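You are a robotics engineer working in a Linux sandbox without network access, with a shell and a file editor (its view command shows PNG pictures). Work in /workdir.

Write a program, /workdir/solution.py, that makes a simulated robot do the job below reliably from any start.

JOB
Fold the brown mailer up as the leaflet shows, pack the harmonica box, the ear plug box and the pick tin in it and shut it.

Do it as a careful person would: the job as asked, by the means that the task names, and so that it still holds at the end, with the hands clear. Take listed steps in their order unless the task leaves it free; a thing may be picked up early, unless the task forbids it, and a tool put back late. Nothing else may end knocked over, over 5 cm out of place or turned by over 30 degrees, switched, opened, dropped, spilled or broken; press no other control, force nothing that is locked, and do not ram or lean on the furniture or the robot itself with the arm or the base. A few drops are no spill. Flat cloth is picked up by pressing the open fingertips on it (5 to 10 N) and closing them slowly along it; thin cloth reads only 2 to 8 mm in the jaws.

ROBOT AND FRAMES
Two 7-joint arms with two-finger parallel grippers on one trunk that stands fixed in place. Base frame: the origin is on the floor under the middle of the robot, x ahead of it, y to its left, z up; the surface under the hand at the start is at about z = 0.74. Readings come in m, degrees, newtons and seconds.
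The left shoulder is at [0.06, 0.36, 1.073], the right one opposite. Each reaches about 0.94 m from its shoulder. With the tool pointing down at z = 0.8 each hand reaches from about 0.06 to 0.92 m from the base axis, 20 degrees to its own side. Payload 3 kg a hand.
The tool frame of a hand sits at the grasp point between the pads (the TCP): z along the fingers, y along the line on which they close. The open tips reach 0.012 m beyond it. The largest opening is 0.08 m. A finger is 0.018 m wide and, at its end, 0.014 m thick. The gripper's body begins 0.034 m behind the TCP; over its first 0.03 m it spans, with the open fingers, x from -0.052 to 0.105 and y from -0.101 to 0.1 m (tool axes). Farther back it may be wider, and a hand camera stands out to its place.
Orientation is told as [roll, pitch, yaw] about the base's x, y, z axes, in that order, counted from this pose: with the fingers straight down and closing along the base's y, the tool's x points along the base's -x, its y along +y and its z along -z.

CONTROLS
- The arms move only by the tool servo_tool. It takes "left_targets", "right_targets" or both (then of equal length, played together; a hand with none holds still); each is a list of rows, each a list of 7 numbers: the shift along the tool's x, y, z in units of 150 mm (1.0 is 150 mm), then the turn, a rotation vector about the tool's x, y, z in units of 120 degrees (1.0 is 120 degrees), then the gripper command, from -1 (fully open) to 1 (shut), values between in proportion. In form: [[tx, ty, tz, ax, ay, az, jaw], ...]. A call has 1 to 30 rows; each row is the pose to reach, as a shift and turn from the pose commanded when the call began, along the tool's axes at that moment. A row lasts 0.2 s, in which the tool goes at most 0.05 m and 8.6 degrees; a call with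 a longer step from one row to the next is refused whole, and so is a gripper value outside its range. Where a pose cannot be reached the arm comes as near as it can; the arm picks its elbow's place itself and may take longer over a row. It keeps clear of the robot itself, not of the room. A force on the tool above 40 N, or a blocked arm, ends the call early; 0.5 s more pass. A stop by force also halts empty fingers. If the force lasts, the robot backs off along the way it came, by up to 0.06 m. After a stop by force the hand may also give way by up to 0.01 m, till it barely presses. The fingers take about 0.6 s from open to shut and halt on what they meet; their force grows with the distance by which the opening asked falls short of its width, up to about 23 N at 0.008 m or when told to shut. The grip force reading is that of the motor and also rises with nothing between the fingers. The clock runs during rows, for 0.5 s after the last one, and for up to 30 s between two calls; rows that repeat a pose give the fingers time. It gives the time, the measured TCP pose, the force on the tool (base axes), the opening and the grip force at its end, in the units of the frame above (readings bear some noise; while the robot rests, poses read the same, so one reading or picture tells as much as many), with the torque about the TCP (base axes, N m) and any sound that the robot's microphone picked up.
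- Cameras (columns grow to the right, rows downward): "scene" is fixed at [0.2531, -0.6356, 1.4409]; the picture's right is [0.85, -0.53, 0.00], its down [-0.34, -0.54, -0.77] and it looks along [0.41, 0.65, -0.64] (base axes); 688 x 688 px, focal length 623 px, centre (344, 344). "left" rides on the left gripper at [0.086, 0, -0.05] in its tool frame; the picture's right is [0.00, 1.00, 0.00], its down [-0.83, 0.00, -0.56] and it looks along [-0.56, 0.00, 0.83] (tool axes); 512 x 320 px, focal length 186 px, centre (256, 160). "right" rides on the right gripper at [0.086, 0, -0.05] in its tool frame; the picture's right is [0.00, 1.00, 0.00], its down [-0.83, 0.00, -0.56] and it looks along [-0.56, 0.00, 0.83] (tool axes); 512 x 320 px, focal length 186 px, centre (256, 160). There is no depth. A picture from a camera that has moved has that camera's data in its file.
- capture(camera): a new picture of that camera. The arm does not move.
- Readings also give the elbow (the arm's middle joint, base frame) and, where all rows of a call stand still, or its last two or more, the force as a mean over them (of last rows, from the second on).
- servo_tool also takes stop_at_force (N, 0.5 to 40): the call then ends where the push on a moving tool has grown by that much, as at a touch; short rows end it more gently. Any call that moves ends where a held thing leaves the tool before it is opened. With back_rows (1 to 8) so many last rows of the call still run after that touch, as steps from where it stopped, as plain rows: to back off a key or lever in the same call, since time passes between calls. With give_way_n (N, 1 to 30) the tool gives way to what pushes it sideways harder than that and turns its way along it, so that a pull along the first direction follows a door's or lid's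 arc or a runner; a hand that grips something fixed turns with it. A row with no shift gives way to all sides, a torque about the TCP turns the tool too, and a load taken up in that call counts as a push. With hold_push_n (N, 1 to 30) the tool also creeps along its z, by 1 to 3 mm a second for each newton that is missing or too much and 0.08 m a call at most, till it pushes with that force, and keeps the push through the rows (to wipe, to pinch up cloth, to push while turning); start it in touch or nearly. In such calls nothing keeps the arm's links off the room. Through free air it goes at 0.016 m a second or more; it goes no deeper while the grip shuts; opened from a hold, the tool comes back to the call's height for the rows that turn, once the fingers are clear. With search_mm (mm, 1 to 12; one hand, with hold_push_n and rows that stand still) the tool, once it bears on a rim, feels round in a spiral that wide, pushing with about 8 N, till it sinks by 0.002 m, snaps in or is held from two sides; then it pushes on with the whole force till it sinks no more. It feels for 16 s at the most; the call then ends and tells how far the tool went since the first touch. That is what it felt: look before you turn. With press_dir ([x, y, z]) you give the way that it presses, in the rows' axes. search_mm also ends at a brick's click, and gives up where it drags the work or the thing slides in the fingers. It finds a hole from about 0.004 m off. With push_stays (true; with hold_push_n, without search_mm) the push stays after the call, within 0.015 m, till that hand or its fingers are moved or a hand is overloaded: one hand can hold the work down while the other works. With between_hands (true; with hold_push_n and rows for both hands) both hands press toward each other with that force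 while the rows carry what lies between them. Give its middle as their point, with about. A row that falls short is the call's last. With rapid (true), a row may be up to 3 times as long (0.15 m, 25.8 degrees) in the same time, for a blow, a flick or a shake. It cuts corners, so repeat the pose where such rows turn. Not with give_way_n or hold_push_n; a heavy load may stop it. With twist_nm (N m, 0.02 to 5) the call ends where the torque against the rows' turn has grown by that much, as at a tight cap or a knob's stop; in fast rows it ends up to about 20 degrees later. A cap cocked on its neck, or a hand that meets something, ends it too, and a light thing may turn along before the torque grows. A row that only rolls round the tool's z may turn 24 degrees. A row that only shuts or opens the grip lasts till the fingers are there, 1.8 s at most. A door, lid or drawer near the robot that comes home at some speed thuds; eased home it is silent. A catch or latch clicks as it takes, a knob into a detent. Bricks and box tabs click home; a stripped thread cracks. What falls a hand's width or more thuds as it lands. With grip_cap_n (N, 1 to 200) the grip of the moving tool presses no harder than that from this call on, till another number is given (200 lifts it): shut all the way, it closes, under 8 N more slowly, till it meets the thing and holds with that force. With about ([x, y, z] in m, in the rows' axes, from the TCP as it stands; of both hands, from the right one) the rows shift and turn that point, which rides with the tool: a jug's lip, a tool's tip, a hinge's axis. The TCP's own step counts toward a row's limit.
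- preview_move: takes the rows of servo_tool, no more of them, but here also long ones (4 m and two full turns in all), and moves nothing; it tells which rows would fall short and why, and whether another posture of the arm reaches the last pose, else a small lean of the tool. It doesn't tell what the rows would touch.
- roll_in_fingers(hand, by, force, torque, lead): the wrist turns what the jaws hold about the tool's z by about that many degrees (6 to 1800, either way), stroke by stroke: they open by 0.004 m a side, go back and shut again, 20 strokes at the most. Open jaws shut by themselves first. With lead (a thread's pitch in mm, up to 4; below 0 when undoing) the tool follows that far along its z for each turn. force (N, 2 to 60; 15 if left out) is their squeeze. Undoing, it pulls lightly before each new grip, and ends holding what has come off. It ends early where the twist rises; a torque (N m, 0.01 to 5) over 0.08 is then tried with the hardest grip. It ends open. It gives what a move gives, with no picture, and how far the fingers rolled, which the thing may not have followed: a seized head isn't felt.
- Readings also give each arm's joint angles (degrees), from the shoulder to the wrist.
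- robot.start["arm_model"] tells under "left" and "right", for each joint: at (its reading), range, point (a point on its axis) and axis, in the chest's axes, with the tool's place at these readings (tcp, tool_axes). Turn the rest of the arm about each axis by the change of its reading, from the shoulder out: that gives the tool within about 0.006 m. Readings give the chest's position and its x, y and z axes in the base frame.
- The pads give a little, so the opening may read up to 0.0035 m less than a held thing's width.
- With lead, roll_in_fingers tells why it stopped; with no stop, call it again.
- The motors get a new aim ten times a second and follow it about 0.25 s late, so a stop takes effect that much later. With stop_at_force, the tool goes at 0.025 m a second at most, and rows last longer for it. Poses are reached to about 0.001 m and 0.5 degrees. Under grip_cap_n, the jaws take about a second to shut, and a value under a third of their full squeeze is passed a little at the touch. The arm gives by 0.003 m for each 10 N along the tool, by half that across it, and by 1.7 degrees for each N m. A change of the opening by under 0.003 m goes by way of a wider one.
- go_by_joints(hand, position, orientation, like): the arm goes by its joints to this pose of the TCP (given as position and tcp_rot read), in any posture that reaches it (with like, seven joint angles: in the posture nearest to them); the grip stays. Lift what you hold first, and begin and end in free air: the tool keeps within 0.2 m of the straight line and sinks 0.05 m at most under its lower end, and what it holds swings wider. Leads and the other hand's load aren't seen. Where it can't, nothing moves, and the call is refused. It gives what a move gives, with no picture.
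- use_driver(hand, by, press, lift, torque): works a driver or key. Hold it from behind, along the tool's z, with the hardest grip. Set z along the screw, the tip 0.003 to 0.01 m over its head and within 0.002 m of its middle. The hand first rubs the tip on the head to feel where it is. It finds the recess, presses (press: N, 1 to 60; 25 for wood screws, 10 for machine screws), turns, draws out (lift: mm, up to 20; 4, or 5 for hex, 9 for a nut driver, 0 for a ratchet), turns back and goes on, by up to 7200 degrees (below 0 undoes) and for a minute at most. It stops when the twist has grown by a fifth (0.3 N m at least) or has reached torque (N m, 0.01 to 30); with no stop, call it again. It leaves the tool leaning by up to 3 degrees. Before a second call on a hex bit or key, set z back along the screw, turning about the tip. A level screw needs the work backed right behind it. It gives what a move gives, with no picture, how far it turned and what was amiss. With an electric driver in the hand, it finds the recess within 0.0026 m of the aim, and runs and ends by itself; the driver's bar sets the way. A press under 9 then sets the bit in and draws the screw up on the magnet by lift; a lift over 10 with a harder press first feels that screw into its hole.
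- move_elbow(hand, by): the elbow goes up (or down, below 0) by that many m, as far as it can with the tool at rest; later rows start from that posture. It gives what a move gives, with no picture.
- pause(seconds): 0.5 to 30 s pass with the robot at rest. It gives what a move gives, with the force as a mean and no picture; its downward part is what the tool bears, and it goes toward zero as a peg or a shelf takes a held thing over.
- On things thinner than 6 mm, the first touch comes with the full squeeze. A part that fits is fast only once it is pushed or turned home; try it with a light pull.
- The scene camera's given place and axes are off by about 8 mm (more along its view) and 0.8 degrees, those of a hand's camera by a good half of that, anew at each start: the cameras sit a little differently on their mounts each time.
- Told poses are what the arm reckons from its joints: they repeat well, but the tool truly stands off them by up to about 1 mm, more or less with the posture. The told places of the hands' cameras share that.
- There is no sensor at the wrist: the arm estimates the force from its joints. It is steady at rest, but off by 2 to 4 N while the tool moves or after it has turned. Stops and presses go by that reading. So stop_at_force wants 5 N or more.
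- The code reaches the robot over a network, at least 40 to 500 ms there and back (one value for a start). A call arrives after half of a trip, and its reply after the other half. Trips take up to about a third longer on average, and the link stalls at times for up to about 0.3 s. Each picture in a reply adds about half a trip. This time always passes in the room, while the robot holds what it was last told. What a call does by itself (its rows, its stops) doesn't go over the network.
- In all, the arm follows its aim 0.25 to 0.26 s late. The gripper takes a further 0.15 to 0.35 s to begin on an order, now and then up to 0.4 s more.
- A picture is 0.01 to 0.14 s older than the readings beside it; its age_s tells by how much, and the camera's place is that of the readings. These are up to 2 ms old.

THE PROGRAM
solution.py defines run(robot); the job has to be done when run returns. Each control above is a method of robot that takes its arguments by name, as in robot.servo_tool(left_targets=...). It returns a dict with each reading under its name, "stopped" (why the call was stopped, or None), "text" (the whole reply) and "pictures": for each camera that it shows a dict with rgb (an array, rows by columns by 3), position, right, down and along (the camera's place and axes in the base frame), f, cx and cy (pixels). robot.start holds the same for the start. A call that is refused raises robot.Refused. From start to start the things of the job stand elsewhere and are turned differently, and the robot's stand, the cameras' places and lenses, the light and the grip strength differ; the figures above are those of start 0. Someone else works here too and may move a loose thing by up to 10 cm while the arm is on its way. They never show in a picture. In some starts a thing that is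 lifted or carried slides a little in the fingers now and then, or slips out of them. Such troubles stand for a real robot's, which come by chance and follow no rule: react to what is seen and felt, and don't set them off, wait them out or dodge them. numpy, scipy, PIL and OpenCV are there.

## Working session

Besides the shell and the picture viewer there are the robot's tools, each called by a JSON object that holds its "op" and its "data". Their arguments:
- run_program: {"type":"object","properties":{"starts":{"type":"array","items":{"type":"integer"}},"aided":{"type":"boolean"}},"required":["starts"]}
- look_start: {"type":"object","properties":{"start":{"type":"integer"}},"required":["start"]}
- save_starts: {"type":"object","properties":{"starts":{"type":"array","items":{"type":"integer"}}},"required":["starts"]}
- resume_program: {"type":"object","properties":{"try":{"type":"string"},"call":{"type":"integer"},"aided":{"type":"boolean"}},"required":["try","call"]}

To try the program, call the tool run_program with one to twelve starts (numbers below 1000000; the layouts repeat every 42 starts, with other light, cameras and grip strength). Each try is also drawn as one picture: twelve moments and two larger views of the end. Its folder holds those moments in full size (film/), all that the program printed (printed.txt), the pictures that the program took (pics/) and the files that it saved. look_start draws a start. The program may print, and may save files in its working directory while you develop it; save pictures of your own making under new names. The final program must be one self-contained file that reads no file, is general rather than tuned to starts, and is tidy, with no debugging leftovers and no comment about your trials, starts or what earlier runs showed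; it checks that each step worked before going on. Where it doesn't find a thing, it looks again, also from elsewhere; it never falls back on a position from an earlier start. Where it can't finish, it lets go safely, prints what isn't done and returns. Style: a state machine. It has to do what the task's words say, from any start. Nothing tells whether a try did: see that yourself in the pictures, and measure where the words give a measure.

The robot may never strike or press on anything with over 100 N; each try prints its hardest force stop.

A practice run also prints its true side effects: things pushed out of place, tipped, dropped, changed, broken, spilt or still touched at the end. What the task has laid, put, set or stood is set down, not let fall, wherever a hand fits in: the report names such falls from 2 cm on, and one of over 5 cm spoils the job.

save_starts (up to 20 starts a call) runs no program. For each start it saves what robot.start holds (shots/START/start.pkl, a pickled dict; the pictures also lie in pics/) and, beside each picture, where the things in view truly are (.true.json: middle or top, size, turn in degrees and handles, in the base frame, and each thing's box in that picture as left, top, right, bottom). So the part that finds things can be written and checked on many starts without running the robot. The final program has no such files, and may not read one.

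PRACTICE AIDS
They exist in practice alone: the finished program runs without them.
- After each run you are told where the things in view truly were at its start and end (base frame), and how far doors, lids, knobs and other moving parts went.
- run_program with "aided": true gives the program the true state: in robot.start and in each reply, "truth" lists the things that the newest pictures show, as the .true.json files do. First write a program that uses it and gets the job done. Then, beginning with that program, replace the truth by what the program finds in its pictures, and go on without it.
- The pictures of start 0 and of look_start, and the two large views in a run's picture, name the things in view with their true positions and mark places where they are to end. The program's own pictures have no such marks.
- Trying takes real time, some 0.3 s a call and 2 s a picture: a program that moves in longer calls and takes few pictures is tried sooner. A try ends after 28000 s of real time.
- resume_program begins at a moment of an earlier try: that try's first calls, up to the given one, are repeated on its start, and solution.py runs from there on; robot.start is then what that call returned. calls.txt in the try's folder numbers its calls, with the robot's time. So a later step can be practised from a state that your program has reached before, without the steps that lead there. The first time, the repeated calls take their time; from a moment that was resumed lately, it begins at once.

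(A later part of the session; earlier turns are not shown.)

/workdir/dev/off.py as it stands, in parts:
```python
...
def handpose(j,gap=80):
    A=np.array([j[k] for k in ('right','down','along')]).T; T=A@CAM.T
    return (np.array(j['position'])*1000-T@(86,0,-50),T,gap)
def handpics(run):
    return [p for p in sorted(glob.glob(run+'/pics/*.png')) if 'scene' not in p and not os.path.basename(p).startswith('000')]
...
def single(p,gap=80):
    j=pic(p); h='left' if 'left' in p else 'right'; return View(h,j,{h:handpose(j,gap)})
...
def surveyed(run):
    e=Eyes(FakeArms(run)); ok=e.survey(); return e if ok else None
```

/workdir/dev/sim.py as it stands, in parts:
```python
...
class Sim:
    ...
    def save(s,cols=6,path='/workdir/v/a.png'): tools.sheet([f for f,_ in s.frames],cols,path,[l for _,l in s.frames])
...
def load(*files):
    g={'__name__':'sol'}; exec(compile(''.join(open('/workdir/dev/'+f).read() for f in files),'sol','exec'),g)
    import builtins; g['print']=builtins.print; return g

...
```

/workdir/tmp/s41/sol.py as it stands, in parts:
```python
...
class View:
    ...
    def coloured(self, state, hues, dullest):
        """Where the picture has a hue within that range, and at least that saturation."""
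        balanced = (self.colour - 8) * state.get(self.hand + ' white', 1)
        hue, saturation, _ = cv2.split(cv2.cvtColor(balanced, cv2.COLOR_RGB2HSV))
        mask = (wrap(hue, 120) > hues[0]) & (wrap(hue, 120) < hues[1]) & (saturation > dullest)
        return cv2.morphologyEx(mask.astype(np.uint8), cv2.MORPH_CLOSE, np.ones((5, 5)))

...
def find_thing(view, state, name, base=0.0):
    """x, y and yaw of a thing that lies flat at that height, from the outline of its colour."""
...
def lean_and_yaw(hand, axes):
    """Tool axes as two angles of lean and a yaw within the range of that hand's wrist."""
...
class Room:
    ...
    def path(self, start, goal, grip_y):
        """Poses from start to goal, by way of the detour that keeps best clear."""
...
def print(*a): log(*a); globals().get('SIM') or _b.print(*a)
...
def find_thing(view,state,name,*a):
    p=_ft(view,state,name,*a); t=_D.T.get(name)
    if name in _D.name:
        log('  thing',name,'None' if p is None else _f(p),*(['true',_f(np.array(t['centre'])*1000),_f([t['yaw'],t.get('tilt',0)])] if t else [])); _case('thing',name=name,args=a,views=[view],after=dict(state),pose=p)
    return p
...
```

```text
truly, parts that move: brown mailer right inner wall turns from 90 (shut) to 0 (open) degrees: 0 at the start, -1.9 to 110.5 on the way, 98.1 at the end; brown mailer left front ear turns from 90 (shut) to 0 (open) degrees: -0 at the start, -0 to 152.8 on the way, 89.4 at the end; brown mailer front wall turns from 90 (shut) to 0 (open) degrees: -0 at the start, -0 to 119.3 on the way, 89.6 at the end; brown mailer right wall top turns from 90 (shut) to 0 (open) degrees: 0 at the start, -2 to 95 on the way, 81.2 at the end; brown mailer left outer wall turns from 90 (shut) to 0 (open) degrees: -0 at the start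, -2.5 to 90.3 on the way, 89.7 at the end; brown mailer left wall top turns from 90 (shut) to 0 (open) degrees: 0 at the start, -3.7 to 93.1 on the way, 80.6 at the end; brown mailer right back ear turns from 90 (shut) to 0 (open) degrees: 0 at the start, -37.8 to 140.5 on the way, 89.4 at the end; brown mailer right outer wall turns from 90 (shut) to 0 (open) degrees: -0 at the start, -2.6 to 90.3 on the way, 89.7 at the end
The mailer is folded, packed and shut.

start 236: the program ran to its end; ended at 663 s after 286 calls; force stops 0; side effects: none; picture: runs/067_start236/film.png
truly, at the start (base frame, m): brown mailer middle [0.526, 0.107, 0.741], turned -97.0 degrees; harmonica box middle [0.563, -0.174, 0.751], turned 1.0 degrees; brown mailer inside top [0.53, 0.107, 0.743], turned -97.0 degrees; ear plug box middle [0.407, -0.074, 0.749], turned 174.0 degrees; pick tin middle [0.414, -0.187, 0.748], turned 18.0 degrees; folded blue baby shirt middle [0.545, -0.345, 0.77], turned -89.0 degrees; brown mailer left outer wall middle [0.542, 0.231, 0.741], turned to -0.0 degrees (shut 90.0, open 0.0); brown mailer left front ear middle [0.456, 0.223, 0.741], turned to -0.0 degrees (shut 90.0, open 0.0); folded grey baby shirt middle [0.553, -0.342, 0.75], turned -91.0 degrees; brown mailer left wall top middle [0.547, 0.271, 0.741], turned to 0.0 degrees (shut 90.0, open 0.0); brown mailer front wall middle [0.442, 0.118, 0.741], turned to -0.0 degrees (shut 90.0, open 0.0); brown mailer right inner wall middle [0.501, -0.095, 0.741], turned to 0.0 degrees (shut 90.0, open 0.0); brown mailer left back ear middle [0.623, 0.202, 0.741], turned to 0.0 degrees (shut 90.0, open 0.0); brown mailer left inner wall middle [0.552, 0.309, 0.741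], turned to 0.0 degrees (shut 90.0, open 0.0); brown mailer back wall middle [0.611, 0.096, 0.741], turned to -0.0 degrees (shut 90.0, open 0.0); brown mailer right wall top middle [0.506, -0.056, 0.741], turned to 0.0 degrees (shut 90.0, open 0.0)
truly, at the end (base frame, m): brown mailer lid middle [0.478, 0.202, 0.812], turned to 91.8 degrees (shut 90.0, open 0.0); brown mailer left wall top middle [0.393, 0.208, 0.815], turned to 82.6 degrees (shut 90.0, open 0.0); brown mailer back wall middle [0.482, 0.25, 0.778], turned to 91.0 degrees (shut 90.0, open 0.0); brown mailer right wall top middle [0.563, 0.196, 0.815], turned to 81.9 degrees (shut 90.0, open 0.0); brown mailer left lid wing middle [0.403, 0.211, 0.786], turned to 93.4 degrees (shut 90.0, open 0.0); brown mailer left inner wall middle [0.397, 0.208, 0.78], turned to 96.8 degrees (shut 90.0, open 0.0); brown mailer left outer wall middle [0.39, 0.209, 0.778], turned to 89.7 degrees (shut 90.0, open 0.0); brown mailer right inner wall middle [0.559, 0.196, 0.78], turned to 97.5 degrees (shut 90.0, open 0.0); brown mailer right outer wall middle [0.567, 0.195, 0.778], turned to 89.7 degrees (shut 90.0, open 0.0); brown mailer left front ear middle [0.391, 0.181, 0.777], turned to 89.4 degrees (shut 90.0, open 0.0); brown mailer tuck flap middle [0.475, 0.156, 0.777], turned to 87.9 degrees (shut 90.0, open 0.0); brown mailer front wall middle [0.475, 0.153, 0.778], turned to 89.4 degrees (shut 90.0, open 0.0); folded blue baby shirt middle [0.545, -0.345, 0.77], turned -89.0 degrees; folded grey baby shirt middle [0.553, -0.342, 0.75], turned -91.0 degrees; mailer leaflet middle [0.785, -0.27, 0.873], turned -87.0 degrees
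truly, parts that move: brown mailer left outer wall turns from 90 (shut) to 0 (open) degrees: -0 at the start, -0 to 90.3 on the way, 89.7 at the end; brown mailer left front ear turns from 90 (shut) to 0 (open) degrees: -0 at the start, -0 to 148.7 on the way, 89.4 at the end; brown mailer left wall top turns from 90 (shut) to 0 (open) degrees: 0 at the start, -2.6 to 97.6 on the way, 82.6 at the end; brown mailer front wall turns from 90 (shut) to 0 (open) degrees: -0 at the start, -0 to 117.9 on the way, 89.4 at the end; brown mailer right inner wall turns from 90 (shut) to 0 (open) degrees: 0 at the start, -1.2 to 110.9 on the way, 97.5 at the end; brown mailer left back ear turns from 90 (shut) to 0 (open) degrees: 0 at the start, -42.1 to 142.6 on the way, 89.4 at the end; brown mailer left inner wall turns from 90 (shut) to 0 (open) degrees: 0 at the start, -2.4 to 108.8 on the way, 96.8 at the end; brown mailer back wall turns from 90 (shut) to 0 (open) degrees: -0 at the start, -0 to 152 on the way, 91 at the end
The mailer is folded, packed and shut.

start 239: the program ran to its end; ended at 743 s after 299 calls; force stops 0; side effects: none; picture: runs/067_start239/film.png
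truly, at the start (base frame, m): brown mailer middle [0.538, 0.136, 0.741], turned -87.0 degrees; harmonica box middle [0.623, -0.143, 0.751], turned 9.0 degrees; brown mailer inside top [0.542, 0.136, 0.743], turned -87.0 degrees; ear plug box middle [0.431, -0.061, 0.749], turned 89.0 degrees; pick tin middle [0.636, -0.048, 0.748], turned -119.0 degrees; folded blue baby shirt middle [0.545, -0.295, 0.77], turned -89.0 degrees; folded grey baby shirt middle [0.553, -0.292, 0.75], turned -91.0 degrees; brown mailer right inner wall middle [0.549, -0.068, 0.741], turned to 0.0 degrees (shut 90.0, open 0.0); brown mailer right wall top middle [0.547, -0.029, 0.741], turned to 0.0 degrees (shut 90.0, open 0.0); brown mailer left back ear middle [0.616, 0.247, 0.741], turned to 0.0 degrees (shut 90.0, open 0.0); brown mailer left lid wing middle [0.7, 0.249, 0.741], turned to 0.0 degrees (shut 90.0, open 0.0); brown mailer right outer wall middle [0.545, 0.011, 0.741], turned to -0.0 degrees (shut 90.0, open 0.0); brown mailer right front ear middle [0.46, 0.025, 0.741], turned to -0.0 degrees (shut 90.0, open 0.0); brown mailer back wall middle [0.624, 0.141, 0.741], turned to -0.0 degrees (shut 90.0, open 0.0); brown mailer left outer wall middle [0.531, 0.261, 0.741], turned to -0.0 degrees (shut 90.0, open 0.0); brown mailer lid middle [0.707, 0.145, 0.741], turned to -0.0 degrees (shut 90.0, open 0.0)
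truly, at the end (base frame, m): brown mailer lid middle [0.481, 0.207, 0.812], turned to 91.9 degrees (shut 90.0, open 0.0); brown mailer left wall top middle [0.396, 0.212, 0.815], turned to 83.0 degrees (shut 90.0, open 0.0); brown mailer back wall middle [0.485, 0.255, 0.778], turned to 90.8 degrees (shut 90.0, open 0.0); brown mailer right wall top middle [0.566, 0.201, 0.815], turned to 82.1 degrees (shut 90.0, open 0.0); brown mailer left lid wing middle [0.407, 0.215, 0.786], turned to 93.8 degrees (shut 90.0, open 0.0); brown mailer left inner wall middle [0.4, 0.212, 0.78], turned to 96.4 degrees (shut 90.0, open 0.0); brown mailer left outer wall middle [0.393, 0.213, 0.778], turned to 89.7 degrees (shut 90.0, open 0.0); brown mailer right inner wall middle [0.563, 0.201, 0.78], turned to 97.2 degrees (shut 90.0, open 0.0); brown mailer right outer wall middle [0.57, 0.201, 0.778], turned to 89.7 degrees (shut 90.0, open 0.0); brown mailer tuck flap middle [0.478, 0.161, 0.777], turned to 87.7 degrees (shut 90.0, open 0.0); brown mailer front wall middle [0.478, 0.158, 0.778], turned to 89.5 degrees (shut 90.0, open 0.0); folded blue baby shirt middle [0.545, -0.295, 0.77], turned -89.0 degrees; folded grey baby shirt middle [0.553, -0.292, 0.75], turned -91.0 degrees; mailer leaflet middle [0.801, -0.212, 0.873], turned -90.0 degrees
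truly, parts that move: brown mailer right inner wall turns from 90 (shut) to 0 (open) degrees: 0 at the start, -1.2 to 110.6 on the way, 97.2 at the end; brown mailer right wall top turns from 90 (shut) to 0 (open) degrees: 0 at the start, -1.4 to 99.2 on the way, 82.1 at the end; brown mailer left back ear turns from 90 (shut) to 0 (open) degrees: 0 at the start, -45.3 to 139.8 on the way, 89.4 at the end; brown mailer left lid wing turns from 90 (shut) to 0 (open) degrees: 0 at the start, -8.6 to 161 on the way, 93.8 at the end; brown mailer right outer wall turns from 90 (shut) to 0 (open) degrees: -0 at the start, -2.1 to 90.3 on the way, 89.7 at the end; brown mailer right front ear turns from 90 (shut) to 0 (open) degrees: -0 at the start, -0 to 150.5 on the way, 89.4 at the end; brown mailer back wall turns from 90 (shut) to 0 (open) degrees: -0 at the start, -0 to 152.8 on the way, 90.8 at the end; brown mailer left outer wall turns from 90 (shut) to 0 (open) degrees: -0 at the start, -2.3 to 90.3 on the way, 89.7 at the end
The mailer is folded, packed and shut.

start 230: the program ran to its end; ended at 792 s after 316 calls; force stops 0; side effects: none; picture: runs/067_start230/film.png
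truly, at the start (base frame, m): brown mailer middle [0.642, 0.135, 0.741], turned 50.0 degrees; harmonica box middle [0.508, -0.142, 0.751], turned -10.0 degrees; brown mailer inside top [0.638, 0.138, 0.743], turned 50.0 degrees; ear plug box middle [0.399, -0.068, 0.749], turned -60.0 degrees; pick tin middle [0.619, -0.084, 0.748], turned -3.0 degrees; folded blue baby shirt middle [0.545, -0.345, 0.77], turned -89.0 degrees; folded grey baby shirt middle [0.553, -0.342, 0.75], turned -91.0 degrees; brown mailer right lid wing middle [0.58, 0.323, 0.741], turned to 0.0 degrees (shut 90.0, open 0.0); brown mailer right back ear middle [0.646, 0.271, 0.741], turned to 0.0 degrees (shut 90.0, open 0.0); brown mailer lid middle [0.512, 0.244, 0.741], turned to -0.0 degrees (shut 90.0, open 0.0); brown mailer back wall middle [0.576, 0.19, 0.741], turned to -0.0 degrees (shut 90.0, open 0.0); brown mailer right outer wall middle [0.722, 0.231, 0.741], turned to -0.0 degrees (shut 90.0, open 0.0); mailer leaflet middle [0.787, -0.277, 0.873], turned -90.0 degrees; brown mailer right wall top middle [0.748, 0.261, 0.741], turned to 0.0 degrees (shut 90.0, open 0.0); brown mailer right inner wall middle [0.773, 0.291, 0.741], turned to 0.0 degrees (shut 90.0, open 0.0); brown mailer tuck flap middle [0.451, 0.296, 0.741], turned to -0.0 degrees (shut 90.0, open 0.0)
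truly, at the end (base frame, m): brown mailer middle [0.479, 0.205, 0.741], turned -5.0 degrees; brown mailer lid middle [0.479, 0.205, 0.812], turned to 92.0 degrees (shut 90.0, open 0.0); brown mailer left wall top middle [0.394, 0.212, 0.815], turned to 82.2 degrees (shut 90.0, open 0.0); brown mailer back wall middle [0.483, 0.253, 0.778], turned to 90.8 degrees (shut 90.0, open 0.0); brown mailer right wall top middle [0.563, 0.197, 0.815], turned to 82.0 degrees (shut 90.0, open 0.0); brown mailer left inner wall middle [0.397, 0.212, 0.78], turned to 97.2 degrees (shut 90.0, open 0.0); brown mailer left outer wall middle [0.39, 0.213, 0.778], turned to 89.7 degrees (shut 90.0, open 0.0); brown mailer right inner wall middle [0.56, 0.197, 0.78], turned to 97.4 degrees (shut 90.0, open 0.0); brown mailer right outer wall middle [0.567, 0.197, 0.778], turned to 89.7 degrees (shut 90.0, open 0.0); brown mailer tuck flap middle [0.474, 0.159, 0.777], turned to 87.7 degrees (shut 90.0, open 0.0); brown mailer front wall middle [0.474, 0.156, 0.778], turned to 89.6 degrees (shut 90.0, open 0.0); folded blue baby shirt middle [0.545, -0.345, 0.77], turned -89.0 degrees; folded grey baby shirt middle [0.553, -0.342, 0.75], turned -91.0 degrees; mailer leaflet middle [0.787, -0.277, 0.873], turned -90.0 degrees
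truly, parts that move: brown mailer right lid wing turns from 90 (shut) to 0 (open) degrees: 0 at the start, -1.7 to 160 on the way, 93.4 at the end; brown mailer right back ear turns from 90 (shut) to 0 (open) degrees: 0 at the start, -46.3 to 138.1 on the way, 89.4 at the end; brown mailer lid turns from 90 (shut) to 0 (open) degrees: -0 at the start, -113.9 to 92 on the way, 92 at the end; brown mailer back wall turns from 90 (shut) to 0 (open) degrees: -0 at the start, -0 to 153 on the way, 90.8 at the end; brown mailer right outer wall turns from 90 (shut) to 0 (open) degrees: -0 at the start, -2.8 to 90.3 on the way, 89.7 at the end; brown mailer right wall top turns from 90 (shut) to 0 (open) degrees: 0 at the start, -1.7 to 98.8 on the way, 82 at the end; brown mailer right inner wall turns from 90 (shut) to 0 (open) degrees: 0 at the start, -1.6 to 110.5 on the way, 97.4 at the end; brown mailer tuck flap turns from 90 (shut) to 0 (open) degrees: -0 at the start, -0 to 114.5 on the way, 87.7 at the end
The mailer is folded, packed and shut.

start 240: the program ran to its end; ended at 761 s after 339 calls; force stops 0; side effects: none; picture: runs/067_start240/film.png
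truly, at the start (base frame, m): brown mailer middle [0.476, 0.12, 0.741], turned -16.0 degrees; harmonica box middle [0.409, -0.076, 0.751], turned 178.0 degrees; brown mailer inside top [0.477, 0.124, 0.743], turned -16.0 degrees; ear plug box middle [0.368, -0.175, 0.749], turned 64.0 degrees; pick tin middle [0.564, -0.108, 0.748], turned -69.0 degrees; mailer leaflet middle [0.746, -0.263, 0.873], turned -89.0 degrees; brown mailer right lid wing middle [0.622, 0.253, 0.741], turned to 0.0 degrees (shut 90.0, open 0.0); folded blue baby shirt middle [0.495, -0.345, 0.77], turned -89.0 degrees; folded grey baby shirt middle [0.503, -0.342, 0.75], turned -91.0 degrees; brown mailer lid middle [0.523, 0.283, 0.741], turned to -0.0 degrees (shut 90.0, open 0.0); brown mailer right back ear middle [0.602, 0.171, 0.741], turned to 0.0 degrees (shut 90.0, open 0.0); brown mailer tuck flap middle [0.545, 0.36, 0.741], turned to -0.0 degrees (shut 90.0, open 0.0); brown mailer back wall middle [0.5, 0.202, 0.741], turned to -0.0 degrees (shut 90.0, open 0.0); brown mailer right front ear middle [0.556, 0.01, 0.741], turned to -0.0 degrees (shut 90.0, open 0.0); brown mailer right outer wall middle [0.596, 0.085, 0.741], turned to -0.0 degrees (shut 90.0, open 0.0); brown mailer right wall top middle [0.635, 0.074, 0.741], turned to 0.0 degrees (shut 90.0, open 0.0)
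truly, at the end (base frame, m): brown mailer middle [0.482, 0.199, 0.741], turned -5.0 degrees; harmonica box middle [0.409, -0.076, 0.751], turned 178.0 degrees; brown mailer inside top [0.483, 0.203, 0.743], turned -5.0 degrees; ear plug box middle [0.463, 0.206, 0.752], turned 85.0 degrees; pick tin middle [0.533, -0.126, 0.748], turned -27.0 degrees; brown mailer right lid wing middle [0.566, 0.284, 0.852], turned to 94.2 degrees (shut 90.0, open 0.0); brown mailer tuck flap middle [0.496, 0.347, 0.873], turned to 69.4 degrees (shut 90.0, open 0.0); brown mailer left lid wing middle [0.416, 0.298, 0.852], turned to 93.8 degrees (shut 90.0, open 0.0); brown mailer lid middle [0.492, 0.299, 0.827], turned to -69.8 degrees (shut 90.0, open 0.0); brown mailer right wall top middle [0.567, 0.191, 0.815], turned to 81.7 degrees (shut 90.0, open 0.0); brown mailer left wall top middle [0.397, 0.207, 0.815], turned to 82.3 degrees (shut 90.0, open 0.0); brown mailer back wall middle [0.487, 0.251, 0.778], turned to 85.4 degrees (shut 90.0, open 0.0); brown mailer right inner wall middle [0.563, 0.192, 0.78], turned to 97.6 degrees (shut 90.0, open 0.0); brown mailer front wall middle [0.478, 0.148, 0.778], turned to 86.8 degrees (shut 90.0, open 0.0); brown mailer right outer wall middle [0.571, 0.191, 0.778], turned to 89.6 degrees (shut 90.0, open 0.0); brown mailer right front ear middle [0.564, 0.162, 0.778], turned to 89.4 degrees (shut 90.0, open 0.0)
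truly, parts that move: brown mailer right lid wing turns from 90 (shut) to 0 (open) degrees: 0 at the start, -1.5 to 160.9 on the way, 94.2 at the end; brown mailer lid turns from 90 (shut) to 0 (open) degrees: -0 at the start, -113.7 to 8.8 on the way, -69.8 at the end; brown mailer right back ear turns from 90 (shut) to 0 (open) degrees: 0 at the start, -37.6 to 135.9 on the way, 89.4 at the end; brown mailer tuck flap turns from 90 (shut) to 0 (open) degrees: -0 at the start, -0 to 119.4 on the way, 69.4 at the end; brown mailer back wall turns from 90 (shut) to 0 (open) degrees: -0 at the start, -0 to 150.8 on the way, 85.4 at the end; brown mailer right front ear turns from 90 (shut) to 0 (open) degrees: -0 at the start, -0 to 147.7 on the way, 89.4 at the end; brown mailer right outer wall turns from 90 (shut) to 0 (open) degrees: -0 at the start, -3.1 to 90.3 on the way, 89.6 at the end; brown mailer right wall top turns from 90 (shut) to 0 (open) degrees: 0 at the start, -1.4 to 94.1 on the way, 81.7 at the end
Stopped at "pack the pick tin": it did not work in 9 tries.
Not done: pack the pick tin, pack the harmonica box, bring the lid over, tuck the flap in, press the lid shut, take the hands away

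start 235: the program ran to its end; ended at 753 s after 322 calls; force stops 0; side effects: none; picture: runs/067_start235/film.png
truly, at the start (base frame, m): brown mailer middle [0.581, 0.236, 0.741], turned -71.0 degrees; harmonica box middle [0.718, -0.072, 0.751], turned -100.0 degrees; brown mailer inside top [0.585, 0.238, 0.743], turned -71.0 degrees; ear plug box middle [0.527, -0.001, 0.749], turned -98.0 degrees; pick tin middle [0.75, 0.068, 0.748], turned 166.0 degrees; brown mailer left front ear middle [0.466, 0.309, 0.741], turned to -0.0 degrees (shut 90.0, open 0.0); folded blue baby shirt middle [0.645, -0.245, 0.77], turned -89.0 degrees; brown mailer left outer wall middle [0.539, 0.354, 0.741], turned to -0.0 degrees (shut 90.0, open 0.0); brown mailer left wall top middle [0.526, 0.392, 0.741], turned to 0.0 degrees (shut 90.0, open 0.0); brown mailer left inner wall middle [0.513, 0.428, 0.741], turned to 0.0 degrees (shut 90.0, open 0.0); brown mailer front wall middle [0.501, 0.208, 0.741], turned to -0.0 degrees (shut 90.0, open 0.0); folded grey baby shirt middle [0.653, -0.242, 0.75], turned -91.0 degrees; brown mailer left back ear middle [0.625, 0.365, 0.741], turned to 0.0 degrees (shut 90.0, open 0.0); brown mailer back wall middle [0.662, 0.265, 0.741], turned to -0.0 degrees (shut 90.0, open 0.0); brown mailer left lid wing middle [0.705, 0.39, 0.741], turned to 0.0 degrees (shut 90.0, open 0.0); brown mailer right front ear middle [0.537, 0.108, 0.741], turned to -0.0 degrees (shut 90.0, open 0.0)
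truly, at the end (base frame, m): brown mailer lid middle [0.561, 0.229, 0.812], turned to 92.1 degrees (shut 90.0, open 0.0); brown mailer left wall top middle [0.476, 0.235, 0.815], turned to 82.8 degrees (shut 90.0, open 0.0); brown mailer back wall middle [0.565, 0.276, 0.778], turned to 90.7 degrees (shut 90.0, open 0.0); brown mailer right wall top middle [0.646, 0.221, 0.815], turned to 81.7 degrees (shut 90.0, open 0.0); brown mailer left lid wing middle [0.486, 0.237, 0.786], turned to 93.7 degrees (shut 90.0, open 0.0); brown mailer left inner wall middle [0.48, 0.234, 0.78], turned to 96.6 degrees (shut 90.0, open 0.0); brown mailer left outer wall middle [0.473, 0.235, 0.778], turned to 89.7 degrees (shut 90.0, open 0.0); brown mailer right inner wall middle [0.642, 0.221, 0.78], turned to 97.7 degrees (shut 90.0, open 0.0); brown mailer right outer wall middle [0.649, 0.221, 0.778], turned to 89.7 degrees (shut 90.0, open 0.0); brown mailer tuck flap middle [0.557, 0.182, 0.777], turned to 87.5 degrees (shut 90.0, open 0.0); brown mailer front wall middle [0.557, 0.179, 0.778], turned to 89.7 degrees (shut 90.0, open 0.0); folded blue baby shirt middle [0.645, -0.245, 0.77], turned -89.0 degrees; folded grey baby shirt middle [0.653, -0.242, 0.75], turned -91.0 degrees
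truly, parts that move: brown mailer left front ear turns from 90 (shut) to 0 (open) degrees: -0 at the start, -0 to 147.8 on the way, 89.4 at the end; brown mailer left outer wall turns from 90 (shut) to 0 (open) degrees: -0 at the start, -2.5 to 90.3 on the way, 89.7 at the end; brown mailer left wall top turns from 90 (shut) to 0 (open) degrees: 0 at the start, -3.1 to 98.3 on the way, 82.8 at the end; brown mailer left inner wall turns from 90 (shut) to 0 (open) degrees: 0 at the start, -3 to 110.6 on the way, 96.6 at the end; brown mailer front wall turns from 90 (shut) to 0 (open) degrees: -0 at the start, -0 to 117.1 on the way, 89.7 at the end; brown mailer left back ear turns from 90 (shut) to 0 (open) degrees: 0 at the start, -42.7 to 142.6 on the way, 89.4 at the end; brown mailer back wall turns from 90 (shut) to 0 (open) degrees: -0 at the start, -0 to 152.1 on the way, 90.7 at the end; brown mailer left lid wing turns from 90 (shut) to 0 (open) degrees: 0 at the start, -1.5 to 157.6 on the way, 93.7 at the end
The mailer is folded, packed and shut.

start 242: the program ran to its end; ended at 721 s after 306 calls; force stops 0; side effects: none; picture: runs/067_start242/film.png
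truly, at the start (base frame, m): brown mailer middle [0.415, 0.131, 0.741], turned -96.0 degrees; harmonica box middle [0.486, -0.18, 0.751], turned 37.0 degrees; brown mailer inside top [0.419, 0.131, 0.743], turned -96.0 degrees; ear plug box middle [0.336, -0.177, 0.749], turned -118.0 degrees; pick tin middle [0.52, -0.065, 0.748], turned -165.0 degrees; mailer leaflet middle [0.682, -0.283, 0.873], turned -88.0 degrees; brown mailer left lid wing middle [0.594, 0.215, 0.741], turned to 0.0 degrees (shut 90.0, open 0.0); brown mailer left back ear middle [0.51, 0.228, 0.741], turned to 0.0 degrees (shut 90.0, open 0.0); folded blue baby shirt middle [0.445, -0.345, 0.77], turned -89.0 degrees; brown mailer lid middle [0.584, 0.112, 0.741], turned to -0.0 degrees (shut 90.0, open 0.0); brown mailer tuck flap middle [0.663, 0.103, 0.741], turned to -0.0 degrees (shut 90.0, open 0.0); folded grey baby shirt middle [0.453, -0.342, 0.75], turned -91.0 degrees; brown mailer back wall middle [0.5, 0.121, 0.741], turned to -0.0 degrees (shut 90.0, open 0.0); brown mailer left outer wall middle [0.429, 0.255, 0.741], turned to -0.0 degrees (shut 90.0, open 0.0); brown mailer left wall top middle [0.434, 0.295, 0.741], turned to 0.0 degrees (shut 90.0, open 0.0); brown mailer left inner wall middle [0.438, 0.334, 0.741], turned to 0.0 degrees (shut 90.0, open 0.0)
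truly, at the end (base frame, m): brown mailer lid middle [0.48, 0.208, 0.812], turned to 91.8 degrees (shut 90.0, open 0.0); brown mailer left wall top middle [0.395, 0.213, 0.815], turned to 82.6 degrees (shut 90.0, open 0.0); brown mailer back wall middle [0.483, 0.256, 0.778], turned to 90.9 degrees (shut 90.0, open 0.0); brown mailer right wall top middle [0.565, 0.202, 0.815], turned to 82.9 degrees (shut 90.0, open 0.0); brown mailer left inner wall middle [0.398, 0.213, 0.78], turned to 96.8 degrees (shut 90.0, open 0.0); brown mailer left outer wall middle [0.391, 0.213, 0.778], turned to 89.7 degrees (shut 90.0, open 0.0); brown mailer right inner wall middle [0.561, 0.202, 0.78], turned to 96.5 degrees (shut 90.0, open 0.0); brown mailer right outer wall middle [0.568, 0.202, 0.778], turned to 89.7 degrees (shut 90.0, open 0.0); brown mailer left front ear middle [0.393, 0.185, 0.777], turned to 89.4 degrees (shut 90.0, open 0.0); brown mailer tuck flap middle [0.477, 0.161, 0.777], turned to 87.9 degrees (shut 90.0, open 0.0); brown mailer front wall middle [0.476, 0.158, 0.778], turned to 89.4 degrees (shut 90.0, open 0.0); folded blue baby shirt middle [0.445, -0.345, 0.77], turned -89.0 degrees; mailer leaflet middle [0.682, -0.283, 0.873], turned -88.0 degrees; folded grey baby shirt middle [0.453, -0.342, 0.75], turned -91.0 degrees
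truly, parts that move: brown mailer left lid wing turns from 90 (shut) to 0 (open) degrees: 0 at the start, -3.9 to 160.2 on the way, 95.2 at the end; brown mailer left back ear turns from 90 (shut) to 0 (open) degrees: 0 at the start, -43.7 to 144.3 on the way, 89.4 at the end; brown mailer lid turns from 90 (shut) to 0 (open) degrees: -0 at the start, -113.6 to 91.9 on the way, 91.8 at the end; brown mailer tuck flap turns from 90 (shut) to 0 (open) degrees: -0 at the start, -0 to 114.8 on the way, 87.9 at the end; brown mailer back wall turns from 90 (shut) to 0 (open) degrees: -0 at the start, -0 to 152.4 on the way, 90.9 at the end; brown mailer left outer wall turns from 90 (shut) to 0 (open) degrees: -0 at the start, -2.4 to 90.3 on the way, 89.7 at the end; brown mailer left wall top turns from 90 (shut) to 0 (open) degrees: 0 at the start, -3 to 99.7 on the way, 82.6 at the end; brown mailer left inner wall turns from 90 (shut) to 0 (open) degrees: 0 at the start, -2.9 to 110.4 on the way, 96.8 at the end
The mailer is folded, packed and shut.

start 248: the program ran to its end; ended at 678 s after 287 calls; force stops 0; side effects: none; picture: runs/067_start248/film.png
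truly, at the start (base frame, m): brown mailer middle [0.49, 0.21, 0.741], turned -66.0 degrees; harmonica box middle [0.436, -0.121, 0.751], turned 168.0 degrees; brown mailer inside top [0.493, 0.212, 0.743], turned -66.0 degrees; ear plug box middle [0.364, -0.041, 0.749], turned -80.0 degrees; pick tin middle [0.53, -0.071, 0.748], turned -101.0 degrees; brown mailer left outer wall middle [0.438, 0.324, 0.741], turned to -0.0 degrees (shut 90.0, open 0.0); brown mailer left front ear middle [0.37, 0.273, 0.741], turned to -0.0 degrees (shut 90.0, open 0.0); brown mailer left wall top middle [0.422, 0.361, 0.741], turned to 0.0 degrees (shut 90.0, open 0.0); brown mailer left back ear middle [0.523, 0.342, 0.741], turned to 0.0 degrees (shut 90.0, open 0.0); brown mailer left inner wall middle [0.406, 0.396, 0.741], turned to 0.0 degrees (shut 90.0, open 0.0); brown mailer front wall middle [0.412, 0.175, 0.741], turned to -0.0 degrees (shut 90.0, open 0.0); brown mailer back wall middle [0.568, 0.246, 0.741], turned to -0.0 degrees (shut 90.0, open 0.0); mailer leaflet middle [0.749, -0.225, 0.873], turned -90.0 degrees; brown mailer left lid wing middle [0.6, 0.374, 0.741], turned to 0.0 degrees (shut 90.0, open 0.0); brown mailer lid middle [0.644, 0.28, 0.741], turned to -0.0 degrees (shut 90.0, open 0.0); brown mailer right front ear middle [0.457, 0.079, 0.741], turned to -0.0 degrees (shut 90.0, open 0.0)
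truly, at the end (base frame, m): brown mailer middle [0.479, 0.206, 0.741], turned -3.0 degrees; brown mailer lid middle [0.479, 0.206, 0.812], turned to 91.9 degrees (shut 90.0, open 0.0); brown mailer left wall top middle [0.394, 0.21, 0.815], turned to 81.9 degrees (shut 90.0, open 0.0); brown mailer back wall middle [0.482, 0.254, 0.778], turned to 90.9 degrees (shut 90.0, open 0.0); brown mailer right wall top middle [0.564, 0.202, 0.815], turned to 82.0 degrees (shut 90.0, open 0.0); brown mailer left lid wing middle [0.405, 0.212, 0.786], turned to 96.0 degrees (shut 90.0, open 0.0); brown mailer left inner wall middle [0.398, 0.21, 0.78], turned to 97.5 degrees (shut 90.0, open 0.0); brown mailer left outer wall middle [0.391, 0.21, 0.778], turned to 89.7 degrees (shut 90.0, open 0.0); brown mailer right inner wall middle [0.561, 0.202, 0.78], turned to 97.4 degrees (shut 90.0, open 0.0); brown mailer right outer wall middle [0.568, 0.201, 0.778], turned to 89.7 degrees (shut 90.0, open 0.0); brown mailer tuck flap middle [0.477, 0.159, 0.777], turned to 87.7 degrees (shut 90.0, open 0.0); brown mailer left front ear middle [0.393, 0.182, 0.777], turned to 89.4 degrees (shut 90.0, open 0.0); brown mailer front wall middle [0.477, 0.156, 0.778], turned to 89.5 degrees (shut 90.0, open 0.0); folded blue baby shirt middle [0.495, -0.295, 0.77], turned -89.0 degrees; folded grey baby shirt middle [0.503, -0.292, 0.75], turned -91.0 degrees; mailer leaflet middle [0.749, -0.225, 0.873], turned -90.0 degrees
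truly, parts that move: brown mailer left outer wall turns from 90 (shut) to 0 (open) degrees: -0 at the start, -3.3 to 90.3 on the way, 89.7 at the end; brown mailer left front ear turns from 90 (shut) to 0 (open) degrees: -0 at the start, -0 to 148.2 on the way, 89.4 at the end; brown mailer left wall top turns from 90 (shut) to 0 (open) degrees: 0 at the start, -3.3 to 96.2 on the way, 81.9 at the end; brown mailer left back ear turns from 90 (shut) to 0 (open) degrees: 0 at the start, -40.8 to 141.6 on the way, 89.4 at the end; brown mailer left inner wall turns from 90 (shut) to 0 (open) degrees: 0 at the start, -3.2 to 111.1 on the way, 97.5 at the end; brown mailer front wall turns from 90 (shut) to 0 (open) degrees: -0 at the start, -0 to 118.2 on the way, 89.5 at the end; brown mailer back wall turns from 90 (shut) to 0 (open) degrees: -0 at the start, -0 to 151.6 on the way, 90.9 at the end; brown mailer left lid wing turns from 90 (shut) to 0 (open) degrees: 0 at the start, -1.5 to 162.3 on the way, 96 at the end
The mailer is folded, packed and shut.

start 217: the program ran to its end; ended at 672 s after 297 calls; force stops 0; side effects: none; picture: runs/067_start217/film.png
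truly, at the start (base frame, m): brown mailer middle [0.61, 0.136, 0.741], turned -91.0 degrees; harmonica box middle [0.559, -0.185, 0.751], turned -11.0 degrees; brown mailer inside top [0.614, 0.136, 0.743], turned -91.0 degrees; ear plug box middle [0.47, -0.102, 0.749], turned 80.0 degrees; pick tin middle [0.672, -0.17, 0.748], turned -82.0 degrees; folded blue baby shirt middle [0.595, -0.345, 0.77], turned -89.0 degrees; brown mailer left front ear middle [0.527, 0.243, 0.741], turned to -0.0 degrees (shut 90.0, open 0.0); brown mailer front wall middle [0.525, 0.137, 0.741], turned to -0.0 degrees (shut 90.0, open 0.0); brown mailer left outer wall middle [0.612, 0.261, 0.741], turned to -0.0 degrees (shut 90.0, open 0.0); folded grey baby shirt middle [0.603, -0.342, 0.75], turned -91.0 degrees; brown mailer left wall top middle [0.612, 0.301, 0.741], turned to 0.0 degrees (shut 90.0, open 0.0); brown mailer right inner wall middle [0.609, -0.068, 0.741], turned to 0.0 degrees (shut 90.0, open 0.0); brown mailer left back ear middle [0.695, 0.242, 0.741], turned to 0.0 degrees (shut 90.0, open 0.0); brown mailer back wall middle [0.696, 0.135, 0.741], turned to -0.0 degrees (shut 90.0, open 0.0); brown mailer left inner wall middle [0.612, 0.34, 0.741], turned to 0.0 degrees (shut 90.0, open 0.0); brown mailer right wall top middle [0.609, -0.029, 0.741], turned to 0.0 degrees (shut 90.0, open 0.0)
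truly, at the end (base frame, m): brown mailer lid middle [0.507, 0.205, 0.812], turned to 91.8 degrees (shut 90.0, open 0.0); brown mailer left wall top middle [0.422, 0.21, 0.815], turned to 81.8 degrees (shut 90.0, open 0.0); brown mailer back wall middle [0.51, 0.253, 0.778], turned to 90.8 degrees (shut 90.0, open 0.0); brown mailer right wall top middle [0.592, 0.199, 0.815], turned to 86.4 degrees (shut 90.0, open 0.0); brown mailer left lid wing middle [0.432, 0.212, 0.786], turned to 93.7 degrees (shut 90.0, open 0.0); brown mailer left inner wall middle [0.426, 0.21, 0.78], turned to 97.5 degrees (shut 90.0, open 0.0); brown mailer left outer wall middle [0.419, 0.21, 0.778], turned to 89.7 degrees (shut 90.0, open 0.0); brown mailer right inner wall middle [0.589, 0.199, 0.779], turned to 93.0 degrees (shut 90.0, open 0.0); brown mailer right outer wall middle [0.596, 0.199, 0.778], turned to 89.6 degrees (shut 90.0, open 0.0); brown mailer left front ear middle [0.421, 0.182, 0.777], turned to 89.4 degrees (shut 90.0, open 0.0); brown mailer tuck flap middle [0.505, 0.158, 0.777], turned to 87.8 degrees (shut 90.0, open 0.0); brown mailer front wall middle [0.504, 0.155, 0.778], turned to 89.5 degrees (shut 90.0, open 0.0); folded blue baby shirt middle [0.595, -0.345, 0.77], turned -89.0 degrees; folded grey baby shirt middle [0.603, -0.342, 0.75], turned -91.0 degrees; mailer leaflet middle [0.825, -0.285, 0.873], turned -89.0 degrees
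truly, parts that move: brown mailer left front ear turns from 90 (shut) to 0 (open) degrees: -0 at the start, -0 to 147.4 on the way, 89.4 at the end; brown mailer front wall turns from 90 (shut) to 0 (open) degrees: -0 at the start, -0 to 116.2 on the way, 89.5 at the end; brown mailer left outer wall turns from 90 (shut) to 0 (open) degrees: -0 at the start, -3.8 to 90.3 on the way, 89.7 at the end; brown mailer left wall top turns from 90 (shut) to 0 (open) degrees: 0 at the start, -2.8 to 97.3 on the way, 81.8 at the end; brown mailer right inner wall turns from 90 (shut) to 0 (open) degrees: 0 at the start, -1.4 to 99.5 on the way, 93 at the end; brown mailer left back ear turns from 90 (shut) to 0 (open) degrees: 0 at the start, -40.8 to 141.2 on the way, 89.4 at the end; brown mailer back wall turns from 90 (shut) to 0 (open) degrees: -0 at the start, -0 to 151.7 on the way, 90.8 at the end; brown mailer left inner wall turns from 90 (shut) to 0 (open) degrees: 0 at the start, -2.6 to 110.3 on the way, 97.5 at the end
The mailer is folded, packed and shut.

start 222: the program ran to its end; ended at 655 s after 291 calls; force stops 0; side effects: none; picture: runs/067_start222/film.png
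truly, at the start (base frame, m): brown mailer middle [0.554, 0.12, 0.741], turned -94.0 degrees; harmonica box middle [0.584, -0.172, 0.751], turned -6.0 degrees; brown mailer inside top [0.558, 0.12, 0.743], turned -94.0 degrees; ear plug box middle [0.465, -0.167, 0.749], turned 110.0 degrees; pick tin middle [0.659, -0.076, 0.748], turned 173.0 degrees; brown mailer left back ear middle [0.645, 0.221, 0.741], turned to 0.0 degrees (shut 90.0, open 0.0); brown mailer left outer wall middle [0.562, 0.245, 0.741], turned to -0.0 degrees (shut 90.0, open 0.0); brown mailer back wall middle [0.64, 0.115, 0.741], turned to -0.0 degrees (shut 90.0, open 0.0); brown mailer left wall top middle [0.565, 0.285, 0.741], turned to 0.0 degrees (shut 90.0, open 0.0); brown mailer left front ear middle [0.477, 0.232, 0.741], turned to -0.0 degrees (shut 90.0, open 0.0); brown mailer left lid wing middle [0.729, 0.213, 0.741], turned to 0.0 degrees (shut 90.0, open 0.0); brown mailer left inner wall middle [0.568, 0.324, 0.741], turned to 0.0 degrees (shut 90.0, open 0.0); folded blue baby shirt middle [0.595, -0.345, 0.77], turned -89.0 degrees; brown mailer front wall middle [0.469, 0.126, 0.741], turned to -0.0 degrees (shut 90.0, open 0.0); brown mailer lid middle [0.723, 0.109, 0.741], turned to -0.0 degrees (shut 90.0, open 0.0); folded grey baby shirt middle [0.603, -0.342, 0.75], turned -91.0 degrees
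truly, at the end (base frame, m): brown mailer lid middle [0.512, 0.208, 0.812], turned to 92.3 degrees (shut 90.0, open 0.0); brown mailer left wall top middle [0.427, 0.212, 0.815], turned to 81.9 degrees (shut 90.0, open 0.0); brown mailer back wall middle [0.515, 0.255, 0.778], turned to 90.5 degrees (shut 90.0, open 0.0); brown mailer right wall top middle [0.597, 0.201, 0.815], turned to 82.2 degrees (shut 90.0, open 0.0); brown mailer left lid wing middle [0.438, 0.215, 0.786], turned to 95.3 degrees (shut 90.0, open 0.0); brown mailer left inner wall middle [0.431, 0.212, 0.78], turned to 97.4 degrees (shut 90.0, open 0.0); brown mailer left outer wall middle [0.424, 0.213, 0.778], turned to 89.7 degrees (shut 90.0, open 0.0); brown mailer right inner wall middle [0.593, 0.201, 0.78], turned to 97.2 degrees (shut 90.0, open 0.0); brown mailer right outer wall middle [0.6, 0.201, 0.778], turned to 89.7 degrees (shut 90.0, open 0.0); brown mailer tuck flap middle [0.509, 0.161, 0.777], turned to 87.3 degrees (shut 90.0, open 0.0); brown mailer front wall middle [0.509, 0.158, 0.778], turned to 89.9 degrees (shut 90.0, open 0.0); folded blue baby shirt middle [0.595, -0.345, 0.77], turned -89.0 degrees; folded grey baby shirt middle [0.603, -0.342, 0.75], turned -91.0 degrees
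truly, parts that move: brown mailer left back ear turns from 90 (shut) to 0 (open) degrees: 0 at the start, -41.8 to 141.7 on the way, 89.4 at the end; brown mailer left outer wall turns from 90 (shut) to 0 (open) degrees: -0 at the start, -2.7 to 90.3 on the way, 89.7 at the end; brown mailer back wall turns from 90 (shut) to 0 (open) degrees: -0 at the start, -0 to 151.9 on the way, 90.5 at the end; brown mailer left wall top turns from 90 (shut) to 0 (open) degrees: 0 at the start, -3.4 to 97.4 on the way, 81.9 at the end; brown mailer left front ear turns from 90 (shut) to 0 (open) degrees: -0 at the start, -0 to 145.3 on the way, 89.4 at the end; brown mailer left lid wing turns from 90 (shut) to 0 (open) degrees: 0 at the start, -5.7 to 161.4 on the way, 95.3 at the end; brown mailer left inner wall turns from 90 (shut) to 0 (open) degrees: 0 at the start, -3.3 to 111.2 on the way, 97.4 at the end; brown mailer front wall turns from 90 (shut) to 0 (open) degrees: -0 at the start, -0 to 116.8 on the way, 89.9 at the end
The mailer is folded, packed and shut.
```

```bash
cd /workdir && cp -r src src_067 && cat > tmp/q.py <<'EOF'
from off import *
run='runs/067_start240'; ims=[]
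for p in handpics(run)[-38:]:
    if 'right' in os.path.basename(p):
        j=json.load(open(p[:-4]+'.json')); tcp,T,_=handpose(j); print(os.path.basename(p)[:3],tcp.round().astype(int),int(lean_and_yaw('right',T)[2]),end='; ')
EOF
dev/py tmp/q.py
```

```text
307 [ 419 -313 1022] 89; 309 [ 559  -12 1021] 89; 312 [498 216 903] 84; 314 [ 450 -152 1021] 89; 316 [ 420   68 1021] 89; 318 [ 420 -312 1021] 89; 320 [ 560  -13 1021] 89; 322 [498 216 903] 85; 324 [ 450 -152 1022] 89; 326 [ 419   68 1021] 89; 328 [ 420 -312 1021] 89; 330 [ 560  -12 1021] 89; 332 [498 216 903] 85; 334 [ 449 -152 1021] 89; 337 [ 420   67 1021] 89; 339 [ 420 -312 1021] 89; 341 [ 560  -12 1021] 89; 343 [498 216 903] 85; 345 [ 450 -152 1021] 89; 347 [ 420   67 1021] 89; 349 [ 420 -312 1022] 89; 351 [ 560  -12 1021] 89; 353 [498 216 903] 84; 355 [ 450 -152 1022] 89; 357 [ 420   68 1021] 90; 359 [ 421 -313 1022] 90; 362 [ 560  -12 1021] 90; 364 [499 216 904] 84; 366 [ 450 -152 1021] 89; 368 [ 420   68 1022] 89; 370 [ 420 -313 1021] 89; 372 [ 560  -12 1021] 89; 374 [499 216 903] 85; 376 [ 450 -152 1022] 89; 378 [ 420   67 1021] 89; 380 [ 420 -312 1021] 89; 382 [ 561  -13 1021] 89; 384 [499 216 904] 84; 
```

```bash
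cd /workdir && cat > tmp/q.py <<'EOF'
from off import *
run='runs/067_start240'; ims=[]; e=surveyed(run); st=e.state; print(e.things, st['right white'])
for p in handpics(run)[-48:-38]:
    if 'right' in os.path.basename(p):
        j=json.load(open(p[:-4]+'.json')); tcp,T,_=handpose(j); print(os.path.basename(p)[:3],tcp.round().astype(int),int(lean_and_yaw('right',T)[2]),find_thing(single(p),st,'pick tin'))
        if abs(tcp[2]-921)<3: last=p
for p in (last,run+'/pics/314_right.png'):
    v=single(p); ims.append(np.hstack([v.rgb,np.dstack([v.coloured(st,(-15,12),0.2)*255,v.coloured(st,(-15,14),0.2)*255,v.coloured(st,(-15,14),0.1)*255])]))
Image.fromarray(np.vstack(ims)).save('tmp/v.png')
EOF
dev/py tmp/q.py
```

```text
{'ear plug box': array([ 368.98329421, -174.9587766 ,   63.56475207]), 'pick tin': array([ 564.8119643 , -104.83941252,  112.29491537]), 'harmonica box': array([407.31338794, -74.73153625, 178.46882626])} [1.0177398 1.        1.0575   ]
283 [498 216 903] 84 None
285 [ 569 -105  921] 89 [ 564.21913886 -106.45430133  112.2926581 ]
288 [ 564 -103  830] 111 [ 564.02020188 -105.20822552  111.86398671]
291 [ 564 -102  781] 111 [ 563.4742982  -103.63301242  112.14568846]
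297 [510 201 868] 84 None
299 [498 217 904] 84 None
301 [ 564 -107  921] 89 None
303 [ 450 -152 1021] 89 None
305 [ 420   68 1021] 89 None
```

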